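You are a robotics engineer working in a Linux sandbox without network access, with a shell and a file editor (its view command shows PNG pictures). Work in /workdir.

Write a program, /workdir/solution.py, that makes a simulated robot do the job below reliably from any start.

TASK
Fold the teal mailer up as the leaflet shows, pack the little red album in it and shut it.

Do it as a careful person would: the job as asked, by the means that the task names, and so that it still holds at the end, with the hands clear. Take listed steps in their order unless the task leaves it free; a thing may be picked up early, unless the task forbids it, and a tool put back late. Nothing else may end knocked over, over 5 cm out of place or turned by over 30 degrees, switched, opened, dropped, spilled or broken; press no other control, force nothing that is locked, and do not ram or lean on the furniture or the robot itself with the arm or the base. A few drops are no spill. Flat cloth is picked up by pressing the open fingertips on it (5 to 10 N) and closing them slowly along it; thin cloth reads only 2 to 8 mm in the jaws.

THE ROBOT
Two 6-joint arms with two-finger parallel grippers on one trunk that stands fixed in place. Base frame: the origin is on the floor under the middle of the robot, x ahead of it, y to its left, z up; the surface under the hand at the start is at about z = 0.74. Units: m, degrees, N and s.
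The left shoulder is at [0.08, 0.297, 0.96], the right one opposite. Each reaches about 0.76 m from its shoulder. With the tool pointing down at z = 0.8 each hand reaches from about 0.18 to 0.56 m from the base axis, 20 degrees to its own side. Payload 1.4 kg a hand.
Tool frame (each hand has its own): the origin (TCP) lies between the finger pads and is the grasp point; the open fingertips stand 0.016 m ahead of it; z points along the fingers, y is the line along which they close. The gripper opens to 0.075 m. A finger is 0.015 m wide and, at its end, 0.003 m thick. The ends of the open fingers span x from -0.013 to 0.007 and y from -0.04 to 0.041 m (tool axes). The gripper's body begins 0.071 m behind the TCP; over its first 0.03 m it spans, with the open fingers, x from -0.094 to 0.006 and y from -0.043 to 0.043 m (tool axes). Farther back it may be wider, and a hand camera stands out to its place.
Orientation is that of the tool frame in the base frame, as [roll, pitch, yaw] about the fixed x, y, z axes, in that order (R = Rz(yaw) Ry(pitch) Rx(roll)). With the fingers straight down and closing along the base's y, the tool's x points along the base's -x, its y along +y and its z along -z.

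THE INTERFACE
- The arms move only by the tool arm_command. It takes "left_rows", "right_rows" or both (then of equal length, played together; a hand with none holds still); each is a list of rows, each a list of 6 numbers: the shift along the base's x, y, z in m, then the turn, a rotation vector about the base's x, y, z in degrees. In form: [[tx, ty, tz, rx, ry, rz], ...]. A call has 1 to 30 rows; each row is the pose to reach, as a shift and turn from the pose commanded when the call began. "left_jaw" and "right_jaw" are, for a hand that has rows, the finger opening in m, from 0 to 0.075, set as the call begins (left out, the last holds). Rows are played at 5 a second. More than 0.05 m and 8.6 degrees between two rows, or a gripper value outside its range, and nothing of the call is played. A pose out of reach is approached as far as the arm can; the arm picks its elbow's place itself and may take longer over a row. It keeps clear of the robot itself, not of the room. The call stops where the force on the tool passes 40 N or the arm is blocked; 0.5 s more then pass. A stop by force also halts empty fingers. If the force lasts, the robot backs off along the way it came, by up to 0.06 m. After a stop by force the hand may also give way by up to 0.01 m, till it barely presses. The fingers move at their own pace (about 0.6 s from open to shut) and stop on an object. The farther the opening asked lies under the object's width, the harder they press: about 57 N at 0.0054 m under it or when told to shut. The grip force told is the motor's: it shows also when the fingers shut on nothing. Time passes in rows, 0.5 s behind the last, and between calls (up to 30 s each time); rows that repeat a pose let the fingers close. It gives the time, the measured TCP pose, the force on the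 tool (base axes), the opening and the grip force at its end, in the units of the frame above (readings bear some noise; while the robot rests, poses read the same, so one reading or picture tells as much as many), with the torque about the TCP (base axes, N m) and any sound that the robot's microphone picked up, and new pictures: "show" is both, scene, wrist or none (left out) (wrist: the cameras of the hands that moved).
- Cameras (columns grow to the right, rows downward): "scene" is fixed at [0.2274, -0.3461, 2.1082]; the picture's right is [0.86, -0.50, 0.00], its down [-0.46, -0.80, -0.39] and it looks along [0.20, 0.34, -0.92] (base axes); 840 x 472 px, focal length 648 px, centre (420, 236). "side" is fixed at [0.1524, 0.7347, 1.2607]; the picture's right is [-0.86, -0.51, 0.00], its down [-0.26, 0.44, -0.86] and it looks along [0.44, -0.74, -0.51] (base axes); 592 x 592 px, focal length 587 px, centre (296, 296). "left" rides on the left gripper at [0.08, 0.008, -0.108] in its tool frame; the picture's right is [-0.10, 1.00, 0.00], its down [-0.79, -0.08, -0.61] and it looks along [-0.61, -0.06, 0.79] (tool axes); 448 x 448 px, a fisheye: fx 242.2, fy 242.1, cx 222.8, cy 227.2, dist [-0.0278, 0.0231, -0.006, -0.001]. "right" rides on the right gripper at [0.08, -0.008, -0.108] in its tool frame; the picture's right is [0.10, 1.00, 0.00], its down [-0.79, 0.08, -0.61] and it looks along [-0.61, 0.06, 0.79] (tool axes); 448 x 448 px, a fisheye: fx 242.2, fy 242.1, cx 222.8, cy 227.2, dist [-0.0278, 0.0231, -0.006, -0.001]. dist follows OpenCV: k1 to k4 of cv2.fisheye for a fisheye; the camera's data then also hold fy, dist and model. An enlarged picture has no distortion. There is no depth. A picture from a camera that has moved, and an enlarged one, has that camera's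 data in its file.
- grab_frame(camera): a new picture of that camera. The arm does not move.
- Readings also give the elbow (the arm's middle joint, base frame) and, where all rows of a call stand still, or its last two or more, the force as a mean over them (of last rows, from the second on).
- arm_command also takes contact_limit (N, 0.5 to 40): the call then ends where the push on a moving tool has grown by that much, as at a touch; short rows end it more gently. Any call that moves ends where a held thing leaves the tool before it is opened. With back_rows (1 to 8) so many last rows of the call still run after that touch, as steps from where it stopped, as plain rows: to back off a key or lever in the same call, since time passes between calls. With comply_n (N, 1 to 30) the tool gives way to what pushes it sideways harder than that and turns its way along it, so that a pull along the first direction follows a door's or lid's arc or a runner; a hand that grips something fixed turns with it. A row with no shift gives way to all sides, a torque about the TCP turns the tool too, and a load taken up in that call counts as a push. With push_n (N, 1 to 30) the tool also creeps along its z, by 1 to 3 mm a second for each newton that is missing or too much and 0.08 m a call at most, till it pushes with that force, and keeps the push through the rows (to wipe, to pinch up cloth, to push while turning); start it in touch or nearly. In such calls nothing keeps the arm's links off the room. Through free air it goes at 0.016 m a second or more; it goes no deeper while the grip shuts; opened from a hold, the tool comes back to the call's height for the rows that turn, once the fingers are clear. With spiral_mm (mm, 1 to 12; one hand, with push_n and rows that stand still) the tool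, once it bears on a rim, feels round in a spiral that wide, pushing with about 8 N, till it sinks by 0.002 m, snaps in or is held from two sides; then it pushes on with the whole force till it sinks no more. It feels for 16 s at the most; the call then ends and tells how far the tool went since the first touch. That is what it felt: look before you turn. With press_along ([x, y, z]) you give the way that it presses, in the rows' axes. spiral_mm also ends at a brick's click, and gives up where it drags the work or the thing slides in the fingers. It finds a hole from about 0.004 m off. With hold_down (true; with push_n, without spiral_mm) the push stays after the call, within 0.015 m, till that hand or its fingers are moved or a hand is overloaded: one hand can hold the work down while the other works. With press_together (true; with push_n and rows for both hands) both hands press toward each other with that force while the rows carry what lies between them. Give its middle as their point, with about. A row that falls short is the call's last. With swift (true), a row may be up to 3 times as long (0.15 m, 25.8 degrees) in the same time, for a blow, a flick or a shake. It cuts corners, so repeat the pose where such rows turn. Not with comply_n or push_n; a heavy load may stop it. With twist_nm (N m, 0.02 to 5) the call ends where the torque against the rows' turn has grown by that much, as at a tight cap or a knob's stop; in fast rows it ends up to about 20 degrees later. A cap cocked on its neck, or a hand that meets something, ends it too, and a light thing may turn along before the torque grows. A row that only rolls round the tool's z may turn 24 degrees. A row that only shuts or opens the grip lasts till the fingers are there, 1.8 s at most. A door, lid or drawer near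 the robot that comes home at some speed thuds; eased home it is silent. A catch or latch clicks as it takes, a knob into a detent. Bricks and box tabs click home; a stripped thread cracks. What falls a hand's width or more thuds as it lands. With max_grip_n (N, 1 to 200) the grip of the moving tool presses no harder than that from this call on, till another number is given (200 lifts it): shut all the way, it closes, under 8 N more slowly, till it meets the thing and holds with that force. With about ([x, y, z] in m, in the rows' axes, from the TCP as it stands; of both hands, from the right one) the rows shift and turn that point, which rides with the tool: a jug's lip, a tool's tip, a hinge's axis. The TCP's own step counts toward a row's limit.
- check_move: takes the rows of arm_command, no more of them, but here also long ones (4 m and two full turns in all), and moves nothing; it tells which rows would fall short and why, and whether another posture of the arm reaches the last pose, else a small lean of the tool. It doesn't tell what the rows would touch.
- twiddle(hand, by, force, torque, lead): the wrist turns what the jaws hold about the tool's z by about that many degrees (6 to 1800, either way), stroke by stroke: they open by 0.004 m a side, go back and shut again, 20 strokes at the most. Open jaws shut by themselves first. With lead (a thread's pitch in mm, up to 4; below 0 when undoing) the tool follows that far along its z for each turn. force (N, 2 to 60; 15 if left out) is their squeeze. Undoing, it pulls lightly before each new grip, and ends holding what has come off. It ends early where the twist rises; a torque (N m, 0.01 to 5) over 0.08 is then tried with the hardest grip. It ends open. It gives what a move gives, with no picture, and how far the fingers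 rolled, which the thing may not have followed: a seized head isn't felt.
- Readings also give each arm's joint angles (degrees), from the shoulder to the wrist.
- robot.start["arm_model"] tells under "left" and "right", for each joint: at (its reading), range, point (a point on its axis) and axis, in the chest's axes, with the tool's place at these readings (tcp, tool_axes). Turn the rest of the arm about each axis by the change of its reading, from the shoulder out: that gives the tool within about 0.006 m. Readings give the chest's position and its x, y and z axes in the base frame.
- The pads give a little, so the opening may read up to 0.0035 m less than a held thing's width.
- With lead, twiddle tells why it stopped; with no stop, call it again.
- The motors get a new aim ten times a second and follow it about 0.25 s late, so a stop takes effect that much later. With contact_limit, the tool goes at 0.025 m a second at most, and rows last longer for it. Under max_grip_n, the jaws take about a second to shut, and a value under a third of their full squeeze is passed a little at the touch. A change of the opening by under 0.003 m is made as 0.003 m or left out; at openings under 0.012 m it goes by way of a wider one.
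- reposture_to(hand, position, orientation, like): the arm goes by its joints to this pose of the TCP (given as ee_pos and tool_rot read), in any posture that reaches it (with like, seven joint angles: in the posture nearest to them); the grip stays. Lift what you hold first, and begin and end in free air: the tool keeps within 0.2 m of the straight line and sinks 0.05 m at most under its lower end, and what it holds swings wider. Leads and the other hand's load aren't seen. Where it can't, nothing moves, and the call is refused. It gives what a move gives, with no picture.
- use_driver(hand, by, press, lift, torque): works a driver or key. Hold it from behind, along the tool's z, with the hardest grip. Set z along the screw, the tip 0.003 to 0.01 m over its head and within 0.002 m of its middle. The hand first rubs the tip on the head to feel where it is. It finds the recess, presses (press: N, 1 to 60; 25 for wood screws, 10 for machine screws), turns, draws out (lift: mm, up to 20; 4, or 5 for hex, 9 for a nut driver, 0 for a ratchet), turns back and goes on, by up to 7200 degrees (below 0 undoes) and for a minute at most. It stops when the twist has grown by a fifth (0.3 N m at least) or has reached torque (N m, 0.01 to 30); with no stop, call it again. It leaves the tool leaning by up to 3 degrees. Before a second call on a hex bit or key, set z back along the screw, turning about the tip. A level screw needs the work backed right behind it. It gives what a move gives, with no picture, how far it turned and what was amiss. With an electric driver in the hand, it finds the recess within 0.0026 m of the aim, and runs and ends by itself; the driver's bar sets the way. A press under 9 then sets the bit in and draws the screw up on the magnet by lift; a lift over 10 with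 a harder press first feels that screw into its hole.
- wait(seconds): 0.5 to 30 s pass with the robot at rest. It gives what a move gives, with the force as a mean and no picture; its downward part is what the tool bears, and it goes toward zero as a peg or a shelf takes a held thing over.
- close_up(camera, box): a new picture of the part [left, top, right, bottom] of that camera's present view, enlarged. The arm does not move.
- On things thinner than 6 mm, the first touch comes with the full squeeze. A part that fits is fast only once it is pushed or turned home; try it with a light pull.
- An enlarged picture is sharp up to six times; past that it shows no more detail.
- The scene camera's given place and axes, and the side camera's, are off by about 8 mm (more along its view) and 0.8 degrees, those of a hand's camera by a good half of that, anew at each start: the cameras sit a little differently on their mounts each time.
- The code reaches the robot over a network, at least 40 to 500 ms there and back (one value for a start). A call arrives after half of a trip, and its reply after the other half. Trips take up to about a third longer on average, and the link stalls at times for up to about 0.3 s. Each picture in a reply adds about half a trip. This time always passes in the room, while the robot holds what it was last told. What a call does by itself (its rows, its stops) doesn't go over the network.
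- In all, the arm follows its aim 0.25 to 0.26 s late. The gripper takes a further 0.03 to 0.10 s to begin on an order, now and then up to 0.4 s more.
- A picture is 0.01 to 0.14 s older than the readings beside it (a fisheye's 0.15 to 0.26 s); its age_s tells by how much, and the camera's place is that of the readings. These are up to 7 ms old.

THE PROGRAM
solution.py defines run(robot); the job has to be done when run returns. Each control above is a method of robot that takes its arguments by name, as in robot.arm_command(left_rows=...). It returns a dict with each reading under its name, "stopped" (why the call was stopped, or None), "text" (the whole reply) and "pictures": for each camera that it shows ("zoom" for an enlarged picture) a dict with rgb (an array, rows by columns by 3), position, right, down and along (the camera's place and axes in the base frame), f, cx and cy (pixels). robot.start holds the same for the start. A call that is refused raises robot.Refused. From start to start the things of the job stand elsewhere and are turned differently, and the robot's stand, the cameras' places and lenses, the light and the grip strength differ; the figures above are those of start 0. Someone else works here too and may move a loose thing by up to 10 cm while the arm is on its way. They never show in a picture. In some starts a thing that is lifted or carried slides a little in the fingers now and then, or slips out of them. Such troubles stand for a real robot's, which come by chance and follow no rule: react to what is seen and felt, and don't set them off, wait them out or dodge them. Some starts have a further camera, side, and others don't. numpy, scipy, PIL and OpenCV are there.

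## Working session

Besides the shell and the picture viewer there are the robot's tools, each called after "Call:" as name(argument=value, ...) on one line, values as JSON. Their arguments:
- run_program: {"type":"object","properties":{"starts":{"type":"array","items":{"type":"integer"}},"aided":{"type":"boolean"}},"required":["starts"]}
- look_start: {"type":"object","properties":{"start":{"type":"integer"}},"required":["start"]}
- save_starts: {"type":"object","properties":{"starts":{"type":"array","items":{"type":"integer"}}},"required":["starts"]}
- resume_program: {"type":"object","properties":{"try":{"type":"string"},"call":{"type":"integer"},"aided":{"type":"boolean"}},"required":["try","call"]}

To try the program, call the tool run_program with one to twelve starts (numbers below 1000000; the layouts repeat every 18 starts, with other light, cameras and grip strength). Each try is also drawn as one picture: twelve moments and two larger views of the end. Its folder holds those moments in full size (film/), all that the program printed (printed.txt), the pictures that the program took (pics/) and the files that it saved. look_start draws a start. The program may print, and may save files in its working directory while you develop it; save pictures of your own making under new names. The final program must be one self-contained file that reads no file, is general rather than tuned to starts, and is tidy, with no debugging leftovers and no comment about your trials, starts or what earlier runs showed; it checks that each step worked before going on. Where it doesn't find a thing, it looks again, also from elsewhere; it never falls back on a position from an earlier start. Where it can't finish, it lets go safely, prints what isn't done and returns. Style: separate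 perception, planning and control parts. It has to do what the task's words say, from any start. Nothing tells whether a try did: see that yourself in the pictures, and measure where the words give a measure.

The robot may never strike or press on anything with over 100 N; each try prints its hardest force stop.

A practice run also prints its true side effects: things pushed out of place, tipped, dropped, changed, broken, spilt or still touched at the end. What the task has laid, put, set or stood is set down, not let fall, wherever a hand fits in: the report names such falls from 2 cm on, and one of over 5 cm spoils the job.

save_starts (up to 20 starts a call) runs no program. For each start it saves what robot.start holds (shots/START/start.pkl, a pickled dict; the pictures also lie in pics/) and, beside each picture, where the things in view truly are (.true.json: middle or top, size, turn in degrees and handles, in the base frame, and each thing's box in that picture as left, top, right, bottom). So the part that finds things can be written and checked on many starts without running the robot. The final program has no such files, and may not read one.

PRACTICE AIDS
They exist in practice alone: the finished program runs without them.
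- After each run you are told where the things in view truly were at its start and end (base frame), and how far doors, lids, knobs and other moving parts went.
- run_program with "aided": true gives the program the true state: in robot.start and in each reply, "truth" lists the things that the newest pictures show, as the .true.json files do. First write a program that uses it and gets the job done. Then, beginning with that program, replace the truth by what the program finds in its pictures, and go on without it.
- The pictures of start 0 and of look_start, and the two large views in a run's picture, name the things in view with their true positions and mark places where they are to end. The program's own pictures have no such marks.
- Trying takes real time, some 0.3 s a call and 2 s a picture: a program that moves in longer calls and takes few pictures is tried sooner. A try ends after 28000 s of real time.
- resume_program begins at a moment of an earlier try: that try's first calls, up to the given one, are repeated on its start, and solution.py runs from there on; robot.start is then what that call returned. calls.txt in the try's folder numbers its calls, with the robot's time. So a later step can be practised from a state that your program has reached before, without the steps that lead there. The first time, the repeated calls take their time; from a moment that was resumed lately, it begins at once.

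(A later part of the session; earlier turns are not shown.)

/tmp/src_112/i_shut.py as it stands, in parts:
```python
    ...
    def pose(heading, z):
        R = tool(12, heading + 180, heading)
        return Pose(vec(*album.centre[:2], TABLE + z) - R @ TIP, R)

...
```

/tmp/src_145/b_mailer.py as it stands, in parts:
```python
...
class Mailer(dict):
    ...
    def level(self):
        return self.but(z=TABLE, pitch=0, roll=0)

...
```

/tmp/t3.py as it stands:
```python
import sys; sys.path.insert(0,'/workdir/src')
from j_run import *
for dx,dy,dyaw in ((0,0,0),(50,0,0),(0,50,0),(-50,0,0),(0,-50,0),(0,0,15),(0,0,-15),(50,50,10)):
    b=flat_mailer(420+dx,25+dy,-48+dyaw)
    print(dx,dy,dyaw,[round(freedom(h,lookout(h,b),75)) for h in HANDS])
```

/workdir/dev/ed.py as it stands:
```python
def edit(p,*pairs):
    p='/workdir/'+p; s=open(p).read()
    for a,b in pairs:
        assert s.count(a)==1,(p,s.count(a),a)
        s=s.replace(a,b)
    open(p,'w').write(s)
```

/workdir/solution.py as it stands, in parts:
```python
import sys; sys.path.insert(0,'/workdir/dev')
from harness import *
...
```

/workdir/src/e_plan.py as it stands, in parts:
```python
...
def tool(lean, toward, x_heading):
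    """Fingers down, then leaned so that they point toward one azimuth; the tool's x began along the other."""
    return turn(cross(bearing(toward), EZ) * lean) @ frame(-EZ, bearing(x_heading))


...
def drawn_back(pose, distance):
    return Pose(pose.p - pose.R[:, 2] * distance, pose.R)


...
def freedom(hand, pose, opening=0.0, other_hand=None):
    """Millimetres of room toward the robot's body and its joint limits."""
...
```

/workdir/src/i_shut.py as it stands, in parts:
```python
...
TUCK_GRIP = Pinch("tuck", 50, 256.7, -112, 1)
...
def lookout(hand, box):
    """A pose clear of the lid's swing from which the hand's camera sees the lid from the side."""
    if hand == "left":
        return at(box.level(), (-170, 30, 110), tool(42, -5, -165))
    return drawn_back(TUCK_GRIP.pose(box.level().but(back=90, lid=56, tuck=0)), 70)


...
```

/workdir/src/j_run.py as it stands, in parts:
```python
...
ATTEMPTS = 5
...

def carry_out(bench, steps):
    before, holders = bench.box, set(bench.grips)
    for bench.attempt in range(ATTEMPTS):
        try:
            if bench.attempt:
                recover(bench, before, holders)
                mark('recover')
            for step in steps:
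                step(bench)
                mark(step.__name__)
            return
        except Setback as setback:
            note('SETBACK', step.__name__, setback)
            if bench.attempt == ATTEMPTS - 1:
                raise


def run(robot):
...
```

```bash
cd /workdir; python - <<'EOF'
import sys; sys.path.insert(0,'/workdir/dev')
from ed import edit
edit('src/i_shut.py',
("""    if hand == "left":
        return at(box.level(), (-170, 30, 110), tool(42, -5, -165))
    return drawn_back(TUCK_GRIP.pose(box.level().but(back=90, lid=56, tuck=0)), 70)
""","""    states = [box.level().but(yaw=box["yaw"] - turned, back=90, lid=56, tuck=0) for turned in (0, 12, 24)]
    poses = [at(state, (-170, 30, 110), tool(42, -5, -165)) if hand == "left" else drawn_back(TUCK_GRIP.pose(state), 70)
             for state in states]
    return max(poses, key=lambda pose: min(35, freedom(hand, pose, 75)))
"""))
edit('src/j_run.py',("""def carry_out(bench, steps):
""","""def carry_out(bench, steps):
    \"\"\"Work through the steps of a stage, beginning anew after a setback.\"\"\"
"""),("""            if bench.attempt == ATTEMPTS - 1:
                raise
""","""            if bench.attempt == ATTEMPTS - 1:
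                raise
            print(f"Trying again, because {setback}")
"""))
EOF
python /tmp/t3.py; python dev/build.py; python -m pyflakes solution.py 2>&1 | head; cp -r src /tmp/src_149
```

```text
0 0 0 [54, 46]
50 0 0 [104, 100]
0 50 0 [54, 78]
-50 0 0 [60, 61]
0 -50 0 [54, 60]
0 0 15 [41, 78]
0 0 -15 [125, 67]
50 50 10 [65, 75]
2089 lines; longest 154 ; unused: []
python3.13: No module named pyflakes
```

Call:
run_program(starts=[402,403,404,405,406,407,408,409,410,411,412,413], aided=false)

```text
start 402: the program ran to its end; ended at 1132 s after 637 calls; force stops 0; side effects: none; picture: runs/149_start402/film.png
truly, at the start (base frame, m): teal mailer middle [0.409, 0.111, 0.741], turned -58.0 degrees; little red album middle [0.742, -0.103, 0.751], turned 19.0 degrees; teal mailer inside top [0.413, 0.113, 0.743], turned -58.0 degrees; teal mailer left outer wall middle [0.347, 0.213, 0.741], turned to -0.0 degrees (shut 90.0, open 0.0); teal mailer left wall top middle [0.331, 0.239, 0.741], turned to 0.0 degrees (shut 90.0, open 0.0); teal mailer left inner wall middle [0.316, 0.264, 0.741], turned to 0.0 degrees (shut 90.0, open 0.0); teal mailer left front ear middle [0.277, 0.166, 0.741], turned to -0.0 degrees (shut 90.0, open 0.0); teal mailer left back ear middle [0.421, 0.254, 0.741], turned to 0.0 degrees (shut 90.0, open 0.0); teal mailer front wall middle [0.337, 0.066, 0.741], turned to 0.0 degrees (shut 90.0, open 0.0); teal mailer back wall middle [0.482, 0.156, 0.741], turned to -0.0 degrees (shut 90.0, open 0.0); teal mailer left lid wing middle [0.502, 0.287, 0.741], turned to 0.0 degrees (shut 90.0, open 0.0); teal mailer lid middle [0.554, 0.199, 0.741], turned to -0.0 degrees (shut 90.0, open 0.0); teal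 mailer right outer wall middle [0.472, 0.009, 0.741], turned to -0.0 degrees (shut 90.0, open 0.0); teal mailer right front ear middle [0.398, -0.032, 0.741], turned to -0.0 degrees (shut 90.0, open 0.0); teal mailer right back ear middle [0.542, 0.056, 0.741], turned to 0.0 degrees (shut 90.0, open 0.0); teal mailer right wall top middle [0.488, -0.017, 0.741], turned to 0.0 degrees (shut 90.0, open 0.0)
truly, at the end (base frame, m): teal mailer middle [0.416, 0.018, 0.741], turned -52.0 degrees; little red album middle [0.421, 0.013, 0.754], turned 37.0 degrees; teal mailer inside top [0.419, 0.02, 0.743], turned -52.0 degrees; teal mailer left wall top middle [0.361, 0.089, 0.795], turned to 84.7 degrees (shut 90.0, open 0.0); teal mailer left back ear middle [0.386, 0.109, 0.766], turned to 89.5 degrees (shut 90.0, open 0.0); teal mailer left outer wall middle [0.359, 0.091, 0.768], turned to 89.5 degrees (shut 90.0, open 0.0); teal mailer left inner wall middle [0.363, 0.086, 0.769], turned to 94.5 degrees (shut 90.0, open 0.0); teal mailer left lid wing middle [0.365, 0.083, 0.773], turned to 88.8 degrees (shut 90.0, open 0.0); teal mailer left front ear middle [0.335, 0.068, 0.767], turned to 89.5 degrees (shut 90.0, open 0.0); teal mailer right front ear middle [0.446, -0.074, 0.767], turned to 89.5 degrees (shut 90.0, open 0.0); teal mailer front wall middle [0.37, -0.019, 0.768], turned to 89.6 degrees (shut 90.0, open 0.0); teal mailer right wall top middle [0.472, -0.053, 0.794], turned to 93.3 degrees (shut 90.0, open 0.0); teal mailer back wall middle [0.462, 0.054, 0.768], turned to 90.9 degrees (shut 90.0, open 0.0); teal mailer tuck flap middle [0.372, -0.017, 0.767], turned to 88.0 degrees (shut 90.0, open 0.0); teal mailer lid middle [0.417, 0.018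, 0.792], turned to 91.4 degrees (shut 90.0, open 0.0); teal mailer right outer wall middle [0.474, -0.056, 0.768], turned to 89.5 degrees (shut 90.0, open 0.0)
truly, parts that move: teal mailer left outer wall turns from 90 (shut) to 0 (open) degrees: -0 at the start, -0.1 to 90.5 on the way, 89.5 at the end; teal mailer left wall top turns from 90 (shut) to 0 (open) degrees: 0 at the start, 0 to 88.2 on the way, 84.7 at the end; teal mailer left inner wall turns from 90 (shut) to 0 (open) degrees: 0 at the start, -0.7 to 111.8 on the way, 94.5 at the end; teal mailer left front ear turns from 90 (shut) to 0 (open) degrees: -0 at the start, -1 to 146.5 on the way, 89.5 at the end; teal mailer left back ear turns from 90 (shut) to 0 (open) degrees: 0 at the start, -10.1 to 155.2 on the way, 89.5 at the end; teal mailer front wall turns from 90 (shut) to 0 (open) degrees: 0 at the start, 0 to 130 on the way, 89.6 at the end; teal mailer back wall turns from 90 (shut) to 0 (open) degrees: -0 at the start, -0 to 140.8 on the way, 90.9 at the end; teal mailer left lid wing turns from 90 (shut) to 0 (open) degrees: 0 at the start, -4.2 to 95.5 on the way, 88.8 at the end

start 403: the program ran to its end; ended at 968 s after 604 calls; force stops 0; side effects: none; picture: runs/149_start403/film.png
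truly, at the start (base frame, m): teal mailer middle [0.349, 0.14, 0.741], turned -110.0 degrees; little red album middle [0.427, -0.146, 0.751], turned -20.0 degrees; teal mailer inside top [0.352, 0.139, 0.743], turned -110.0 degrees; teal mailer left front ear middle [0.309, 0.278, 0.741], turned to -0.0 degrees (shut 90.0, open 0.0); teal mailer left outer wall middle [0.39, 0.253, 0.741], turned to -0.0 degrees (shut 90.0, open 0.0); teal mailer front wall middle [0.269, 0.169, 0.741], turned to 0.0 degrees (shut 90.0, open 0.0); teal mailer left wall top middle [0.4, 0.281, 0.741], turned to 0.0 degrees (shut 90.0, open 0.0); teal mailer left inner wall middle [0.41, 0.308, 0.741], turned to 0.0 degrees (shut 90.0, open 0.0); teal mailer left back ear middle [0.467, 0.22, 0.741], turned to 0.0 degrees (shut 90.0, open 0.0); teal mailer back wall middle [0.429, 0.111, 0.741], turned to -0.0 degrees (shut 90.0, open 0.0); teal mailer right front ear middle [0.23, 0.06, 0.741], turned to -0.0 degrees (shut 90.0, open 0.0); teal mailer right outer wall middle [0.307, 0.027, 0.741], turned to -0.0 degrees (shut 90.0, open 0.0); teal mailer left lid wing middle [0.544, 0.176, 0.741], turned to 0.0 degrees (shut 90.0, open 0.0); teal mailer right wall top middle [0.297, -0.001, 0.741], turned to 0.0 degrees (shut 90.0, open 0.0); teal mailer right back ear middle [0.388, 0.002, 0.741], turned to 0.0 degrees (shut 90.0, open 0.0); teal mailer lid middle [0.508, 0.082, 0.741], turned to -0.0 degrees (shut 90.0, open 0.0)
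truly, at the end (base frame, m): teal mailer middle [0.419, 0.015, 0.741], turned -49.0 degrees; little red album middle [0.427, 0.008, 0.754], turned 42.0 degrees; teal mailer inside top [0.422, 0.017, 0.743], turned -49.0 degrees; teal mailer left wall top middle [0.36, 0.082, 0.794], turned to 90.9 degrees (shut 90.0, open 0.0); teal mailer left back ear middle [0.384, 0.104, 0.766], turned to 89.5 degrees (shut 90.0, open 0.0); teal mailer left outer wall middle [0.358, 0.085, 0.768], turned to 89.5 degrees (shut 90.0, open 0.0); teal mailer left inner wall middle [0.362, 0.079, 0.768], turned to 88.3 degrees (shut 90.0, open 0.0); teal mailer left lid wing middle [0.365, 0.076, 0.773], turned to 88.8 degrees (shut 90.0, open 0.0); teal mailer left front ear middle [0.335, 0.06, 0.767], turned to 89.5 degrees (shut 90.0, open 0.0); teal mailer right front ear middle [0.454, -0.075, 0.767], turned to 89.5 degrees (shut 90.0, open 0.0); teal mailer back wall middle [0.463, 0.053, 0.768], turned to 90.9 degrees (shut 90.0, open 0.0); teal mailer lid middle [0.42, 0.015, 0.792], turned to 91.5 degrees (shut 90.0, open 0.0); teal mailer front wall middle [0.375, -0.025, 0.768], turned to 89.6 degrees (shut 90.0, open 0.0); teal mailer tuck flap middle [0.377, -0.023, 0.767], turned to 88.0 degrees (shut 90.0, open 0.0); teal mailer right wall top middle [0.479, -0.053, 0.794], turned to 92.8 degrees (shut 90.0, open 0.0); teal mailer right outer wall middle [0.481, -0.056, 0.768], turned to 89.5 degrees (shut 90.0, open 0.0)
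truly, parts that move: teal mailer left front ear turns from 90 (shut) to 0 (open) degrees: -0 at the start, -10.6 to 140.4 on the way, 89.5 at the end; teal mailer left outer wall turns from 90 (shut) to 0 (open) degrees: -0 at the start, -0 to 90.5 on the way, 89.5 at the end; teal mailer front wall turns from 90 (shut) to 0 (open) degrees: 0 at the start, 0 to 139.7 on the way, 89.6 at the end; teal mailer left wall top turns from 90 (shut) to 0 (open) degrees: 0 at the start, 0 to 94.1 on the way, 90.9 at the end; teal mailer left inner wall turns from 90 (shut) to 0 (open) degrees: 0 at the start, -1.2 to 111.8 on the way, 88.3 at the end; teal mailer left back ear turns from 90 (shut) to 0 (open) degrees: 0 at the start, -10 to 155.2 on the way, 89.5 at the end; teal mailer back wall turns from 90 (shut) to 0 (open) degrees: -0 at the start, -0.2 to 92.3 on the way, 90.9 at the end; teal mailer right front ear turns from 90 (shut) to 0 (open) degrees: -0 at the start, -10.6 to 134.6 on the way, 89.5 at the end

start 404: the program ran to its end; ended at 688 s after 391 calls; force stops 0; side effects: none; picture: runs/149_start404/film.png
truly, at the start (base frame, m): teal mailer middle [0.469, 0.113, 0.741], turned -73.0 degrees; little red album middle [0.653, -0.064, 0.751], turned -2.0 degrees; teal mailer inside top [0.473, 0.114, 0.743], turned -73.0 degrees; teal mailer left front ear middle [0.355, 0.2, 0.741], turned to -0.0 degrees (shut 90.0, open 0.0); teal mailer front wall middle [0.388, 0.088, 0.741], turned to 0.0 degrees (shut 90.0, open 0.0); teal mailer left outer wall middle [0.434, 0.228, 0.741], turned to -0.0 degrees (shut 90.0, open 0.0); teal mailer left wall top middle [0.426, 0.257, 0.741], turned to 0.0 degrees (shut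 90.0, open 0.0); teal mailer left inner wall middle [0.417, 0.285, 0.741], turned to 0.0 degrees (shut 90.0, open 0.0); teal mailer left back ear middle [0.516, 0.248, 0.741], turned to 0.0 degrees (shut 90.0, open 0.0); teal mailer back wall middle [0.551, 0.138, 0.741], turned to -0.0 degrees (shut 90.0, open 0.0); teal mailer right front ear middle [0.422, -0.022, 0.741], turned to -0.0 degrees (shut 90.0, open 0.0); teal mailer right outer wall middle [0.504, -0.002, 0.741], turned to -0.0 degrees (shut 90.0, open 0.0); teal mailer right wall top middle [0.512, -0.03, 0.741], turned to 0.0 degrees (shut 90.0, open 0.0); teal mailer left lid wing middle [0.604, 0.26, 0.741], turned to 0.0 degrees (shut 90.0, open 0.0); teal mailer right back ear middle [0.583, 0.027, 0.741], turned to 0.0 degrees (shut 90.0, open 0.0); teal mailer lid middle [0.631, 0.162, 0.741], turned to -0.0 degrees (shut 90.0, open 0.0)
truly, at the end (base frame, m): teal mailer middle [0.367, 0.031, 0.741], turned -92.0 degrees; little red album middle [0.603, -0.176, 0.751], turned -11.0 degrees; teal mailer inside top [0.371, 0.03, 0.743], turned -92.0 degrees; teal mailer left wall top middle [0.371, 0.156, 0.787], turned to 44.0 degrees (shut 90.0, open 0.0); teal mailer left inner wall middle [0.37, 0.13, 0.796], turned to 71.6 degrees (shut 90.0, open 0.0); teal mailer right inner wall middle [0.362, -0.149, 0.743], turned to -0.0 degrees (shut 90.0, open 0.0); teal mailer left outer wall middle [0.371, 0.14, 0.763], turned to 51.9 degrees (shut 90.0, open 0.0); teal mailer left front ear middle [0.334, 0.123, 0.769], turned to 86.2 degrees (shut 90.0, open 0.0); teal mailer left lid wing middle [0.446, 0.129, 0.852], turned to 1.1 degrees (shut 90.0, open 0.0); teal mailer right wall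 top middle [0.363, -0.119, 0.742], turned to 0.3 degrees (shut 90.0, open 0.0); teal mailer left back ear middle [0.407, 0.121, 0.77], turned to 85.9 degrees (shut 90.0, open 0.0); teal mailer right front ear middle [0.302, -0.083, 0.767], turned to -0.6 degrees (shut 90.0, open 0.0); teal mailer right outer wall middle [0.363, -0.089, 0.742], turned to 0.6 degrees (shut 90.0, open 0.0); teal mailer right lid wing middle [0.44, -0.073, 0.852], turned to 0.8 degrees (shut 90.0, open 0.0); teal mailer right back ear middle [0.427, -0.087, 0.766], turned to -0.7 degrees (shut 90.0, open 0.0); teal mailer front wall middle [0.305, 0.033, 0.768], turned to 83.9 degrees (shut 90.0, open 0.0)
truly, parts that move: teal mailer left front ear turns from 90 (shut) to 0 (open) degrees: -0 at the start, -12.3 to 145 on the way, 86.2 at the end; teal mailer front wall turns from 90 (shut) to 0 (open) degrees: 0 at the start, 0 to 140.5 on the way, 83.9 at the end; teal mailer left outer wall turns from 90 (shut) to 0 (open) degrees: -0 at the start, -0 to 90.6 on the way, 51.9 at the end; teal mailer left wall top turns from 90 (shut) to 0 (open) degrees: 0 at the start, 0 to 82.5 on the way, 44 at the end; teal mailer left inner wall turns from 90 (shut) to 0 (open) degrees: 0 at the start, -1.4 to 124.3 on the way, 71.6 at the end; teal mailer left back ear turns from 90 (shut) to 0 (open) degrees: 0 at the start, -8.8 to 152.9 on the way, 85.9 at the end; teal mailer back wall turns from 90 (shut) to 0 (open) degrees: -0 at the start, -0 to 92.3 on the way, 81.1 at the end; teal mailer right front ear turns from 90 (shut) to 0 (open) degrees: -0 at the start, -12.3 to 0.1 on the way, -0.6 at the end
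Trying again, because the left wall sprang open
Trying again, because the left wall sprang open
Trying again, because the left wall sprang open
Trying again, because the left wall sprang open
Not done, because the left wall sprang open: fold the left side; change hands; fold the right side; pack the album; fold the lid's wings in; tuck the lid in

start 405: the program ran to its end; ended at 1060 s after 601 calls; force stops 0; side effects: none; picture: runs/149_start405/film.png
truly, at the start (base frame, m): teal mailer middle [0.33, 0.176, 0.741], turned -89.0 degrees; little red album middle [0.377, -0.146, 0.751], turned 106.0 degrees; teal mailer inside top [0.334, 0.176, 0.743], turned -89.0 degrees; teal mailer right inner wall middle [0.334, -0.003, 0.741], turned to 0.0 degrees (shut 90.0, open 0.0); teal mailer right front ear middle [0.249, 0.059, 0.741], turned to -0.0 degrees (shut 90.0, open 0.0); teal mailer right wall top middle [0.333, 0.027, 0.741], turned to 0.0 degrees (shut 90.0, open 0.0); teal mailer right outer wall middle [0.333, 0.056, 0.741], turned to -0.0 degrees (shut 90.0, open 0.0); teal mailer left outer wall middle [0.328, 0.296, 0.741], turned to -0.0 degrees (shut 90.0, open 0.0); teal mailer left front ear middle [0.244, 0.29, 0.741], turned to -0.0 degrees (shut 90.0, open 0.0); teal mailer left wall top middle [0.327, 0.326, 0.741], turned to 0.0 degrees (shut 90.0, open 0.0); teal mailer front wall middle [0.245, 0.175, 0.741], turned to 0.0 degrees (shut 90.0, open 0.0); teal mailer left inner wall middle [0.327, 0.356, 0.741], turned to 0.0 degrees (shut 90.0, open 0.0); teal mailer right back ear middle [0.417, 0.062, 0.741], turned to 0.0 degrees (shut 90.0, open 0.0); teal mailer left back ear middle [0.412, 0.294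, 0.741], turned to 0.0 degrees (shut 90.0, open 0.0); teal mailer back wall middle [0.416, 0.178, 0.741], turned to -0.0 degrees (shut 90.0, open 0.0); teal mailer left lid wing middle [0.499, 0.281, 0.741], turned to 0.0 degrees (shut 90.0, open 0.0)
truly, at the end (base frame, m): teal mailer middle [0.411, 0.024, 0.741], turned -49.0 degrees; little red album middle [0.416, 0.018, 0.754], turned -140.0 degrees; teal mailer inside top [0.414, 0.027, 0.743], turned -49.0 degrees; teal mailer left wall top middle [0.351, 0.092, 0.794], turned to 91.4 degrees (shut 90.0, open 0.0); teal mailer left back ear middle [0.376, 0.114, 0.766], turned to 89.5 degrees (shut 90.0, open 0.0); teal mailer left outer wall middle [0.349, 0.095, 0.768], turned to 89.5 degrees (shut 90.0, open 0.0); teal mailer left inner wall middle [0.354, 0.089, 0.768], turned to 87.8 degrees (shut 90.0, open 0.0); teal mailer left lid wing middle [0.356, 0.086, 0.773], turned to 88.8 degrees (shut 90.0, open 0.0); teal mailer left front ear middle [0.326, 0.07, 0.767], turned to 89.5 degrees (shut 90.0, open 0.0); teal mailer right front ear middle [0.445, -0.065, 0.767], turned to 89.5 degrees (shut 90.0, open 0.0); teal mailer back wall middle [0.455, 0.063, 0.768], turned to 90.9 degrees (shut 90.0, open 0.0); teal mailer front wall middle [0.366, -0.015, 0.768], turned to 89.6 degrees (shut 90.0, open 0.0); teal mailer lid middle [0.411, 0.025, 0.792], turned to 91.4 degrees (shut 90.0, open 0.0); teal mailer tuck flap middle [0.368, -0.013, 0.767], turned to 88.1 degrees (shut 90.0, open 0.0); teal mailer right wall top middle [0.47, -0.044, 0.794], turned to 92.2 degrees (shut 90.0, open 0.0); teal mailer right outer wall middle [0.472, -0.046, 0.768], turned to 89.5 degrees (shut 90.0, open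 0.0)
truly, parts that move: teal mailer right inner wall turns from 90 (shut) to 0 (open) degrees: 0 at the start, 0 to 109.5 on the way, 87 at the end; teal mailer right front ear turns from 90 (shut) to 0 (open) degrees: -0 at the start, -13 to 138.5 on the way, 89.5 at the end; teal mailer right wall top turns from 90 (shut) to 0 (open) degrees: 0 at the start, 0 to 99.6 on the way, 92.2 at the end; teal mailer right outer wall turns from 90 (shut) to 0 (open) degrees: -0 at the start, -1 to 90.5 on the way, 89.5 at the end; teal mailer left outer wall turns from 90 (shut) to 0 (open) degrees: -0 at the start, -0.1 to 90.5 on the way, 89.5 at the end; teal mailer left front ear turns from 90 (shut) to 0 (open) degrees: -0 at the start, -13 to 143.1 on the way, 89.5 at the end; teal mailer left wall top turns from 90 (shut) to 0 (open) degrees: 0 at the start, 0 to 99 on the way, 91.4 at the end; teal mailer front wall turns from 90 (shut) to 0 (open) degrees: 0 at the start, 0 to 140.8 on the way, 89.6 at the end

start 406: the program ran to its end; ended at 1009 s after 654 calls; force stops 0; side effects: none; picture: runs/149_start406/film.png
truly, at the start (base frame, m): teal mailer middle [0.318, 0.116, 0.741], turned -26.0 degrees; little red album middle [0.571, -0.074, 0.751], turned 17.0 degrees; teal mailer inside top [0.32, 0.12, 0.743], turned -26.0 degrees; teal mailer back wall middle [0.356, 0.193, 0.741], turned to -0.0 degrees (shut 90.0, open 0.0); teal mailer lid middle [0.394, 0.268, 0.741], turned to -0.0 degrees (shut 90.0, open 0.0); teal mailer left back ear middle [0.252, 0.243, 0.741], turned to 0.0 degrees (shut 90.0, open 0.0); teal mailer left lid wing middle [0.304, 0.314, 0.741], turned to 0.0 degrees (shut 90.0, open 0.0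); teal mailer left outer wall middle [0.211, 0.17, 0.741], turned to -0.0 degrees (shut 90.0, open 0.0); teal mailer right back ear middle [0.459, 0.14, 0.741], turned to 0.0 degrees (shut 90.0, open 0.0); teal mailer right lid wing middle [0.485, 0.224, 0.741], turned to 0.0 degrees (shut 90.0, open 0.0); teal mailer left wall top middle [0.184, 0.183, 0.741], turned to 0.0 degrees (shut 90.0, open 0.0); teal mailer tuck flap middle [0.429, 0.34, 0.741], turned to -0.0 degrees (shut 90.0, open 0.0); teal mailer right outer wall middle [0.426, 0.063, 0.741], turned to -0.0 degrees (shut 90.0, open 0.0); teal mailer front wall middle [0.28, 0.04, 0.741], turned to 0.0 degrees (shut 90.0, open 0.0); teal mailer left inner wall middle [0.158, 0.196, 0.741], turned to 0.0 degrees (shut 90.0, open 0.0); teal mailer right wall top middle [0.452, 0.05, 0.741], turned to 0.0 degrees (shut 90.0, open 0.0)
truly, at the end (base frame, m): teal mailer middle [0.419, 0.009, 0.741], turned -50.0 degrees; little red album middle [0.426, 0.003, 0.754], turned 41.0 degrees; teal mailer inside top [0.422, 0.011, 0.743], turned -50.0 degrees; teal mailer left wall top middle [0.361, 0.078, 0.794], turned to 91.9 degrees (shut 90.0, open 0.0); teal mailer left back ear middle [0.386, 0.099, 0.766], turned to 89.5 degrees (shut 90.0, open 0.0); teal mailer left outer wall middle [0.359, 0.08, 0.768], turned to 89.5 degrees (shut 90.0, open 0.0); teal mailer left inner wall middle [0.364, 0.075, 0.768], turned to 87.3 degrees (shut 90.0, open 0.0); teal mailer left lid wing middle [0.366, 0.072, 0.773], turned to 88.8 degrees (shut 90.0, open 0.0); teal mailer left front ear middle [0.336, 0.056, 0.767], turned to 89.5 degrees (shut 90.0, open 0.0); teal mailer right front ear middle [0.452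, -0.082, 0.767], turned to 89.5 degrees (shut 90.0, open 0.0); teal mailer back wall middle [0.464, 0.047, 0.768], turned to 90.9 degrees (shut 90.0, open 0.0); teal mailer front wall middle [0.374, -0.029, 0.768], turned to 89.6 degrees (shut 90.0, open 0.0); teal mailer tuck flap middle [0.376, -0.027, 0.767], turned to 88.0 degrees (shut 90.0, open 0.0); mailer leaflet middle [0.692, 0.454, 0.873], turned -45.0 degrees; teal mailer lid middle [0.42, 0.009, 0.792], turned to 91.5 degrees (shut 90.0, open 0.0); teal mailer right wall top middle [0.477, -0.06, 0.794], turned to 93.1 degrees (shut 90.0, open 0.0)
truly, parts that move: teal mailer back wall turns from 90 (shut) to 0 (open) degrees: -0 at the start, -0 to 92.3 on the way, 90.9 at the end; teal mailer lid turns from 90 (shut) to 0 (open) degrees: -0 at the start, -0.8 to 91.5 on the way, 91.5 at the end; teal mailer left back ear turns from 90 (shut) to 0 (open) degrees: 0 at the start, -9.3 to 160.1 on the way, 89.5 at the end; teal mailer left lid wing turns from 90 (shut) to 0 (open) degrees: 0 at the start, -3.1 to 94.9 on the way, 88.8 at the end; teal mailer left outer wall turns from 90 (shut) to 0 (open) degrees: -0 at the start, -0 to 90.5 on the way, 89.5 at the end; teal mailer right back ear turns from 90 (shut) to 0 (open) degrees: 0 at the start, -1.1 to 138.7 on the way, 89.5 at the end; teal mailer right lid wing turns from 90 (shut) to 0 (open) degrees: 0 at the start, -1 to 96.2 on the way, 88.8 at the end; teal mailer left wall top turns from 90 (shut) to 0 (open) degrees: 0 at the start, 0 to 94.5 on the way, 91.9 at the end

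start 407: the program ran to its end; ended at 898 s after 607 calls; force stops 0; side effects: none; picture: runs/149_start407/film.png
truly, at the start (base frame, m): teal mailer middle [0.435, 0.196, 0.741], turned -66.0 degrees; little red album middle [0.438, -0.213, 0.751], turned -110.0 degrees; teal mailer inside top [0.439, 0.197, 0.743], turned -66.0 degrees; teal mailer right front ear middle [0.407, 0.055, 0.741], turned to -0.0 degrees (shut 90.0, open 0.0); teal mailer left front ear middle [0.311, 0.266, 0.741], turned to -0.0 degrees (shut 90.0, open 0.0); teal mailer front wall middle [0.358, 0.161, 0.741], turned to 0.0 degrees (shut 90.0, open 0.0); teal mailer left outer wall middle [0.386, 0.305, 0.741], turned to -0.0 degrees (shut 90.0, open 0.0); teal mailer left wall top middle [0.374, 0.332, 0.741], turned to 0.0 degrees (shut 90.0, open 0.0); teal mailer left inner wall middle [0.361, 0.359, 0.741], turned to 0.0 degrees (shut 90.0, open 0.0); teal mailer right outer wall middle [0.485, 0.086, 0.741], turned to -0.0 degrees (shut 90.0, open 0.0); teal mailer right wall top middle [0.497, 0.059, 0.741], turned to 0.0 degrees (shut 90.0, open 0.0); teal mailer right inner wall middle [0.509, 0.033, 0.741], turned to 0.0 degrees (shut 90.0, open 0.0); teal mailer left back ear middle [0.464, 0.336, 0.741], turned to 0.0 degrees (shut 90.0, open 0.0); teal mailer back wall middle [0.513, 0.231, 0.741], turned to -0.0 degrees (shut 90.0, open 0.0); teal mailer right back ear middle [0.56, 0.125, 0.741], turned to 0.0 degrees (shut 90.0, open 0.0); teal mailer left lid wing middle [0.549, 0.359, 0.741], turned to 0.0 degrees (shut 90.0, open 0.0)
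truly, at the end (base frame, m): teal mailer middle [0.429, 0.025, 0.741], turned -47.0 degrees; little red album middle [0.434, 0.022, 0.754], turned 43.0 degrees; teal mailer inside top [0.432, 0.028, 0.743], turned -47.0 degrees; teal mailer left wall top middle [0.368, 0.091, 0.795], turned to 86.8 degrees (shut 90.0, open 0.0); teal mailer left back ear middle [0.392, 0.114, 0.766], turned to 89.5 degrees (shut 90.0, open 0.0); teal mailer left outer wall middle [0.366, 0.094, 0.768], turned to 89.5 degrees (shut 90.0, open 0.0); teal mailer left inner wall middle [0.371, 0.089, 0.769], turned to 92.4 degrees (shut 90.0, open 0.0); teal mailer left lid wing middle [0.373, 0.086, 0.773], turned to 88.8 degrees (shut 90.0, open 0.0); teal mailer left front ear middle [0.344, 0.069, 0.767], turned to 89.5 degrees (shut 90.0, open 0.0); teal mailer right front ear middle [0.466, -0.064, 0.767], turned to 89.5 degrees (shut 90.0, open 0.0); teal mailer back wall middle [0.472, 0.065, 0.768], turned to 90.9 degrees (shut 90.0, open 0.0); teal mailer lid middle [0.43, 0.026, 0.792], turned to 91.4 degrees (shut 90.0, open 0.0); teal mailer front wall middle [0.386, -0.015, 0.768], turned to 89.6 degrees (shut 90.0, open 0.0); teal mailer tuck flap middle [0.388, -0.013, 0.767], turned to 88.1 degrees (shut 90.0, open 0.0); teal mailer right wall top middle [0.491, -0.041, 0.794], turned to 92.2 degrees (shut 90.0, open 0.0); teal mailer right outer wall middle [0.493, -0.044, 0.768], turned to 89.5 degrees (shut 90.0, open 0.0)
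truly, parts that move: teal mailer right front ear turns from 90 (shut) to 0 (open) degrees: -0 at the start, -11.4 to 144.1 on the way, 89.5 at the end; teal mailer left front ear turns from 90 (shut) to 0 (open) degrees: -0 at the start, -11.4 to 143.3 on the way, 89.5 at the end; teal mailer front wall turns from 90 (shut) to 0 (open) degrees: 0 at the start, 0 to 140.1 on the way, 89.6 at the end; teal mailer left outer wall turns from 90 (shut) to 0 (open) degrees: -0 at the start, -0.1 to 90.5 on the way, 89.5 at the end; teal mailer left wall top turns from 90 (shut) to 0 (open) degrees: 0 at the start, 0 to 94.7 on the way, 86.8 at the end; teal mailer left inner wall turns from 90 (shut) to 0 (open) degrees: 0 at the start, -0.6 to 113.7 on the way, 92.4 at the end; teal mailer right outer wall turns from 90 (shut) to 0 (open) degrees: -0 at the start, -1 to 90.5 on the way, 89.5 at the end; teal mailer right wall top turns from 90 (shut) to 0 (open) degrees: 0 at the start, 0 to 99.5 on the way, 92.2 at the end

start 408: the program ran to its end; ended at 1008 s after 632 calls; force stops 0; side effects: none; picture: runs/149_start408/film.png
truly, at the start (base frame, m): teal mailer middle [0.403, -0.002, 0.741], turned -78.0 degrees; little red album middle [0.63, -0.173, 0.751], turned -137.0 degrees; teal mailer inside top [0.407, -0.001, 0.743], turned -78.0 degrees; teal mailer right front ear middle [0.344, -0.133, 0.741], turned to -0.0 degrees (shut 90.0, open 0.0); teal mailer right inner wall middle [0.439, -0.178, 0.741], turned to 0.0 degrees (shut 90.0, open 0.0); teal mailer left front ear middle [0.298, 0.094, 0.741], turned to -0.0 degrees (shut 90.0, open 0.0); teal mailer right wall top middle [0.434, -0.149, 0.741], turned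 to 0.0 degrees (shut 90.0, open 0.0); teal mailer right outer wall middle [0.428, -0.12, 0.741], turned to -0.0 degrees (shut 90.0, open 0.0); teal mailer front wall middle [0.32, -0.019, 0.741], turned to 0.0 degrees (shut 90.0, open 0.0); teal mailer left outer wall middle [0.379, 0.115, 0.741], turned to -0.0 degrees (shut 90.0, open 0.0); teal mailer left wall top middle [0.373, 0.145, 0.741], turned to 0.0 degrees (shut 90.0, open 0.0); teal mailer left inner wall middle [0.367, 0.173, 0.741], turned to 0.0 degrees (shut 90.0, open 0.0); teal mailer right back ear middle [0.509, -0.099, 0.741], turned to 0.0 degrees (shut 90.0, open 0.0); teal mailer left back ear middle [0.463, 0.128, 0.741], turned to 0.0 degrees (shut 90.0, open 0.0); teal mailer back wall middle [0.487, 0.015, 0.741], turned to -0.0 degrees (shut 90.0, open 0.0); teal mailer right lid wing middle [0.591, -0.067, 0.741], turned to 0.0 degrees (shut 90.0, open 0.0)
truly, at the end (base frame, m): teal mailer middle [0.434, 0.034, 0.741], turned -51.0 degrees; little red album middle [0.438, 0.031, 0.754], turned 40.0 degrees; teal mailer inside top [0.437, 0.037, 0.743], turned -51.0 degrees; teal mailer left wall top middle [0.377, 0.104, 0.795], turned to 88.8 degrees (shut 90.0, open 0.0); teal mailer left back ear middle [0.402, 0.125, 0.766], turned to 89.5 degrees (shut 90.0, open 0.0); teal mailer left outer wall middle [0.375, 0.107, 0.768], turned to 89.5 degrees (shut 90.0, open 0.0); teal mailer left inner wall middle [0.38, 0.101, 0.769], turned to 90.4 degrees (shut 90.0, open 0.0); teal mailer left lid wing middle [0.382, 0.098, 0.773], turned to 88.8 degrees (shut 90.0, open 0.0); teal mailer left front ear middle [0.351, 0.083, 0.767], turned to 89.5 degrees (shut 90.0, open 0.0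); teal mailer back wall middle [0.48, 0.071, 0.768], turned to 91.0 degrees (shut 90.0, open 0.0); teal mailer lid middle [0.435, 0.035, 0.792], turned to 91.3 degrees (shut 90.0, open 0.0); teal mailer right front ear middle [0.465, -0.057, 0.767], turned to 89.5 degrees (shut 90.0, open 0.0); teal mailer front wall middle [0.388, -0.003, 0.768], turned to 89.5 degrees (shut 90.0, open 0.0); teal mailer tuck flap middle [0.391, -0.001, 0.767], turned to 88.2 degrees (shut 90.0, open 0.0); teal mailer right wall top middle [0.491, -0.036, 0.794], turned to 92.9 degrees (shut 90.0, open 0.0)
truly, parts that move: teal mailer right front ear turns from 90 (shut) to 0 (open) degrees: -0 at the start, -11.9 to 138 on the way, 89.5 at the end; teal mailer right inner wall turns from 90 (shut) to 0 (open) degrees: 0 at the start, 0 to 104.5 on the way, 86.3 at the end; teal mailer left front ear turns from 90 (shut) to 0 (open) degrees: -0 at the start, -11.9 to 142.9 on the way, 89.5 at the end; teal mailer right wall top turns from 90 (shut) to 0 (open) degrees: 0 at the start, 0 to 99.6 on the way, 92.9 at the end; teal mailer right outer wall turns from 90 (shut) to 0 (open) degrees: -0 at the start, -1 to 90.5 on the way, 89.5 at the end; teal mailer front wall turns from 90 (shut) to 0 (open) degrees: 0 at the start, 0 to 140.3 on the way, 89.5 at the end; teal mailer left outer wall turns from 90 (shut) to 0 (open) degrees: -0 at the start, -0.1 to 90.5 on the way, 89.5 at the end; teal mailer left wall top turns from 90 (shut) to 0 (open) degrees: 0 at the start, 0 to 93.7 on the way, 88.8 at the end
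Trying again, because the finger lost the tuck flap's edge

start 409: the program ran to its end; ended at 1260 s after 704 calls; force stops 0; side effects: none; picture: runs/149_start409/film.png
truly, at the start (base frame, m): teal mailer middle [0.361, 0.214, 0.741], turned -78.0 degrees; little red album middle [0.497, -0.177, 0.751], turned -78.0 degrees; teal mailer inside top [0.365, 0.214, 0.743], turned -78.0 degrees; teal mailer left outer wall middle [0.336, 0.331, 0.741], turned to -0.0 degrees (shut 90.0, open 0.0); teal mailer left wall top middle [0.33, 0.36, 0.741], turned to 0.0 degrees (shut 90.0, open 0.0); teal mailer left front ear middle [0.254, 0.309, 0.741], turned to -0.0 degrees (shut 90.0, open 0.0); teal mailer left inner wall middle [0.323, 0.389, 0.741], turned to 0.0 degrees (shut 90.0, open 0.0); teal mailer left back ear middle [0.419, 0.345, 0.741], turned to 0.0 degrees (shut 90.0, open 0.0); teal mailer front wall middle [0.278, 0.196, 0.741], turned to 0.0 degrees (shut 90.0, open 0.0); teal mailer back wall middle [0.445, 0.232, 0.741], turned to -0.0 degrees (shut 90.0, open 0.0); teal mailer left lid wing middle [0.507, 0.349, 0.741], turned to 0.0 degrees (shut 90.0, open 0.0); teal mailer lid middle [0.527, 0.249, 0.741], turned to -0.0 degrees (shut 90.0, open 0.0); teal mailer right outer wall middle [0.386, 0.096, 0.741], turned to -0.0 degrees (shut 90.0, open 0.0); teal mailer right front ear middle [0.303, 0.083, 0.741], turned to -0.0 degrees (shut 90.0, open 0.0); teal mailer right back ear middle [0.468, 0.118, 0.741], turned to 0.0 degrees (shut 90.0, open 0.0); teal mailer right wall top middle [0.393, 0.067, 0.741], turned to 0.0 degrees (shut 90.0, open 0.0)
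truly, at the end (base frame, m): teal mailer middle [0.407, -0.023, 0.741], turned -55.0 degrees; little red album middle [0.41, -0.027, 0.754], turned 35.0 degrees; teal mailer inside top [0.41, -0.021, 0.743], turned -55.0 degrees; teal mailer right front ear middle [0.431, -0.116, 0.767], turned to 89.5 degrees (shut 90.0, open 0.0); teal mailer left wall top middle [0.356, 0.051, 0.794], turned to 91.9 degrees (shut 90.0, open 0.0); teal mailer right wall top middle [0.458, -0.097, 0.794], turned to 92.9 degrees (shut 90.0, open 0.0); teal mailer left back ear middle [0.383, 0.07, 0.766], turned to 89.5 degrees (shut 90.0, open 0.0); teal mailer front wall middle [0.358, -0.056, 0.768], turned to 89.6 degrees (shut 90.0, open 0.0); teal mailer left outer wall middle [0.354, 0.054, 0.768], turned to 89.5 degrees (shut 90.0, open 0.0); teal mailer tuck flap middle [0.361, -0.055, 0.767], turned to 88.0 degrees (shut 90.0, open 0.0); teal mailer right outer wall middle [0.46, -0.1, 0.768], turned to 89.5 degrees (shut 90.0, open 0.0); teal mailer right lid wing middle [0.454, -0.091, 0.773], turned to 88.7 degrees (shut 90.0, open 0.0); teal mailer right inner wall middle [0.456, -0.094, 0.768], turned to 86.3 degrees (shut 90.0, open 0.0); teal mailer left inner wall middle [0.358, 0.048, 0.768], turned to 87.4 degrees (shut 90.0, open 0.0); teal mailer left lid wing middle [0.36, 0.045, 0.773], turned to 88.8 degrees (shut 90.0, open 0.0); teal mailer left front ear middle [0.328, 0.032, 0.767], turned to 89.5 degrees (shut 90.0, open 0.0)
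truly, parts that move: teal mailer left outer wall turns from 90 (shut) to 0 (open) degrees: -0 at the start, -0 to 90.5 on the way, 89.5 at the end; teal mailer left wall top turns from 90 (shut) to 0 (open) degrees: 0 at the start, -0.5 to 97.5 on the way, 91.9 at the end; teal mailer left front ear turns from 90 (shut) to 0 (open) degrees: -0 at the start, -10 to 144 on the way, 89.5 at the end; teal mailer left inner wall turns from 90 (shut) to 0 (open) degrees: 0 at the start, -0.5 to 111.2 on the way, 87.4 at the end; teal mailer left back ear turns from 90 (shut) to 0 (open) degrees: 0 at the start, -8.5 to 155 on the way, 89.5 at the end; teal mailer front wall turns from 90 (shut) to 0 (open) degrees: 0 at the start, 0 to 139.4 on the way, 89.6 at the end; teal mailer back wall turns from 90 (shut) to 0 (open) degrees: -0 at the start, -0 to 92.3 on the way, 90.8 at the end; teal mailer left lid wing turns from 90 (shut) to 0 (open) degrees: 0 at the start, -3.2 to 97.2 on the way, 88.8 at the end
Trying again, because the finger lost the tuck flap's edge

start 410: the program ran to its end; ended at 1044 s after 618 calls; force stops 0; side effects: none; picture: runs/149_start410/film.png
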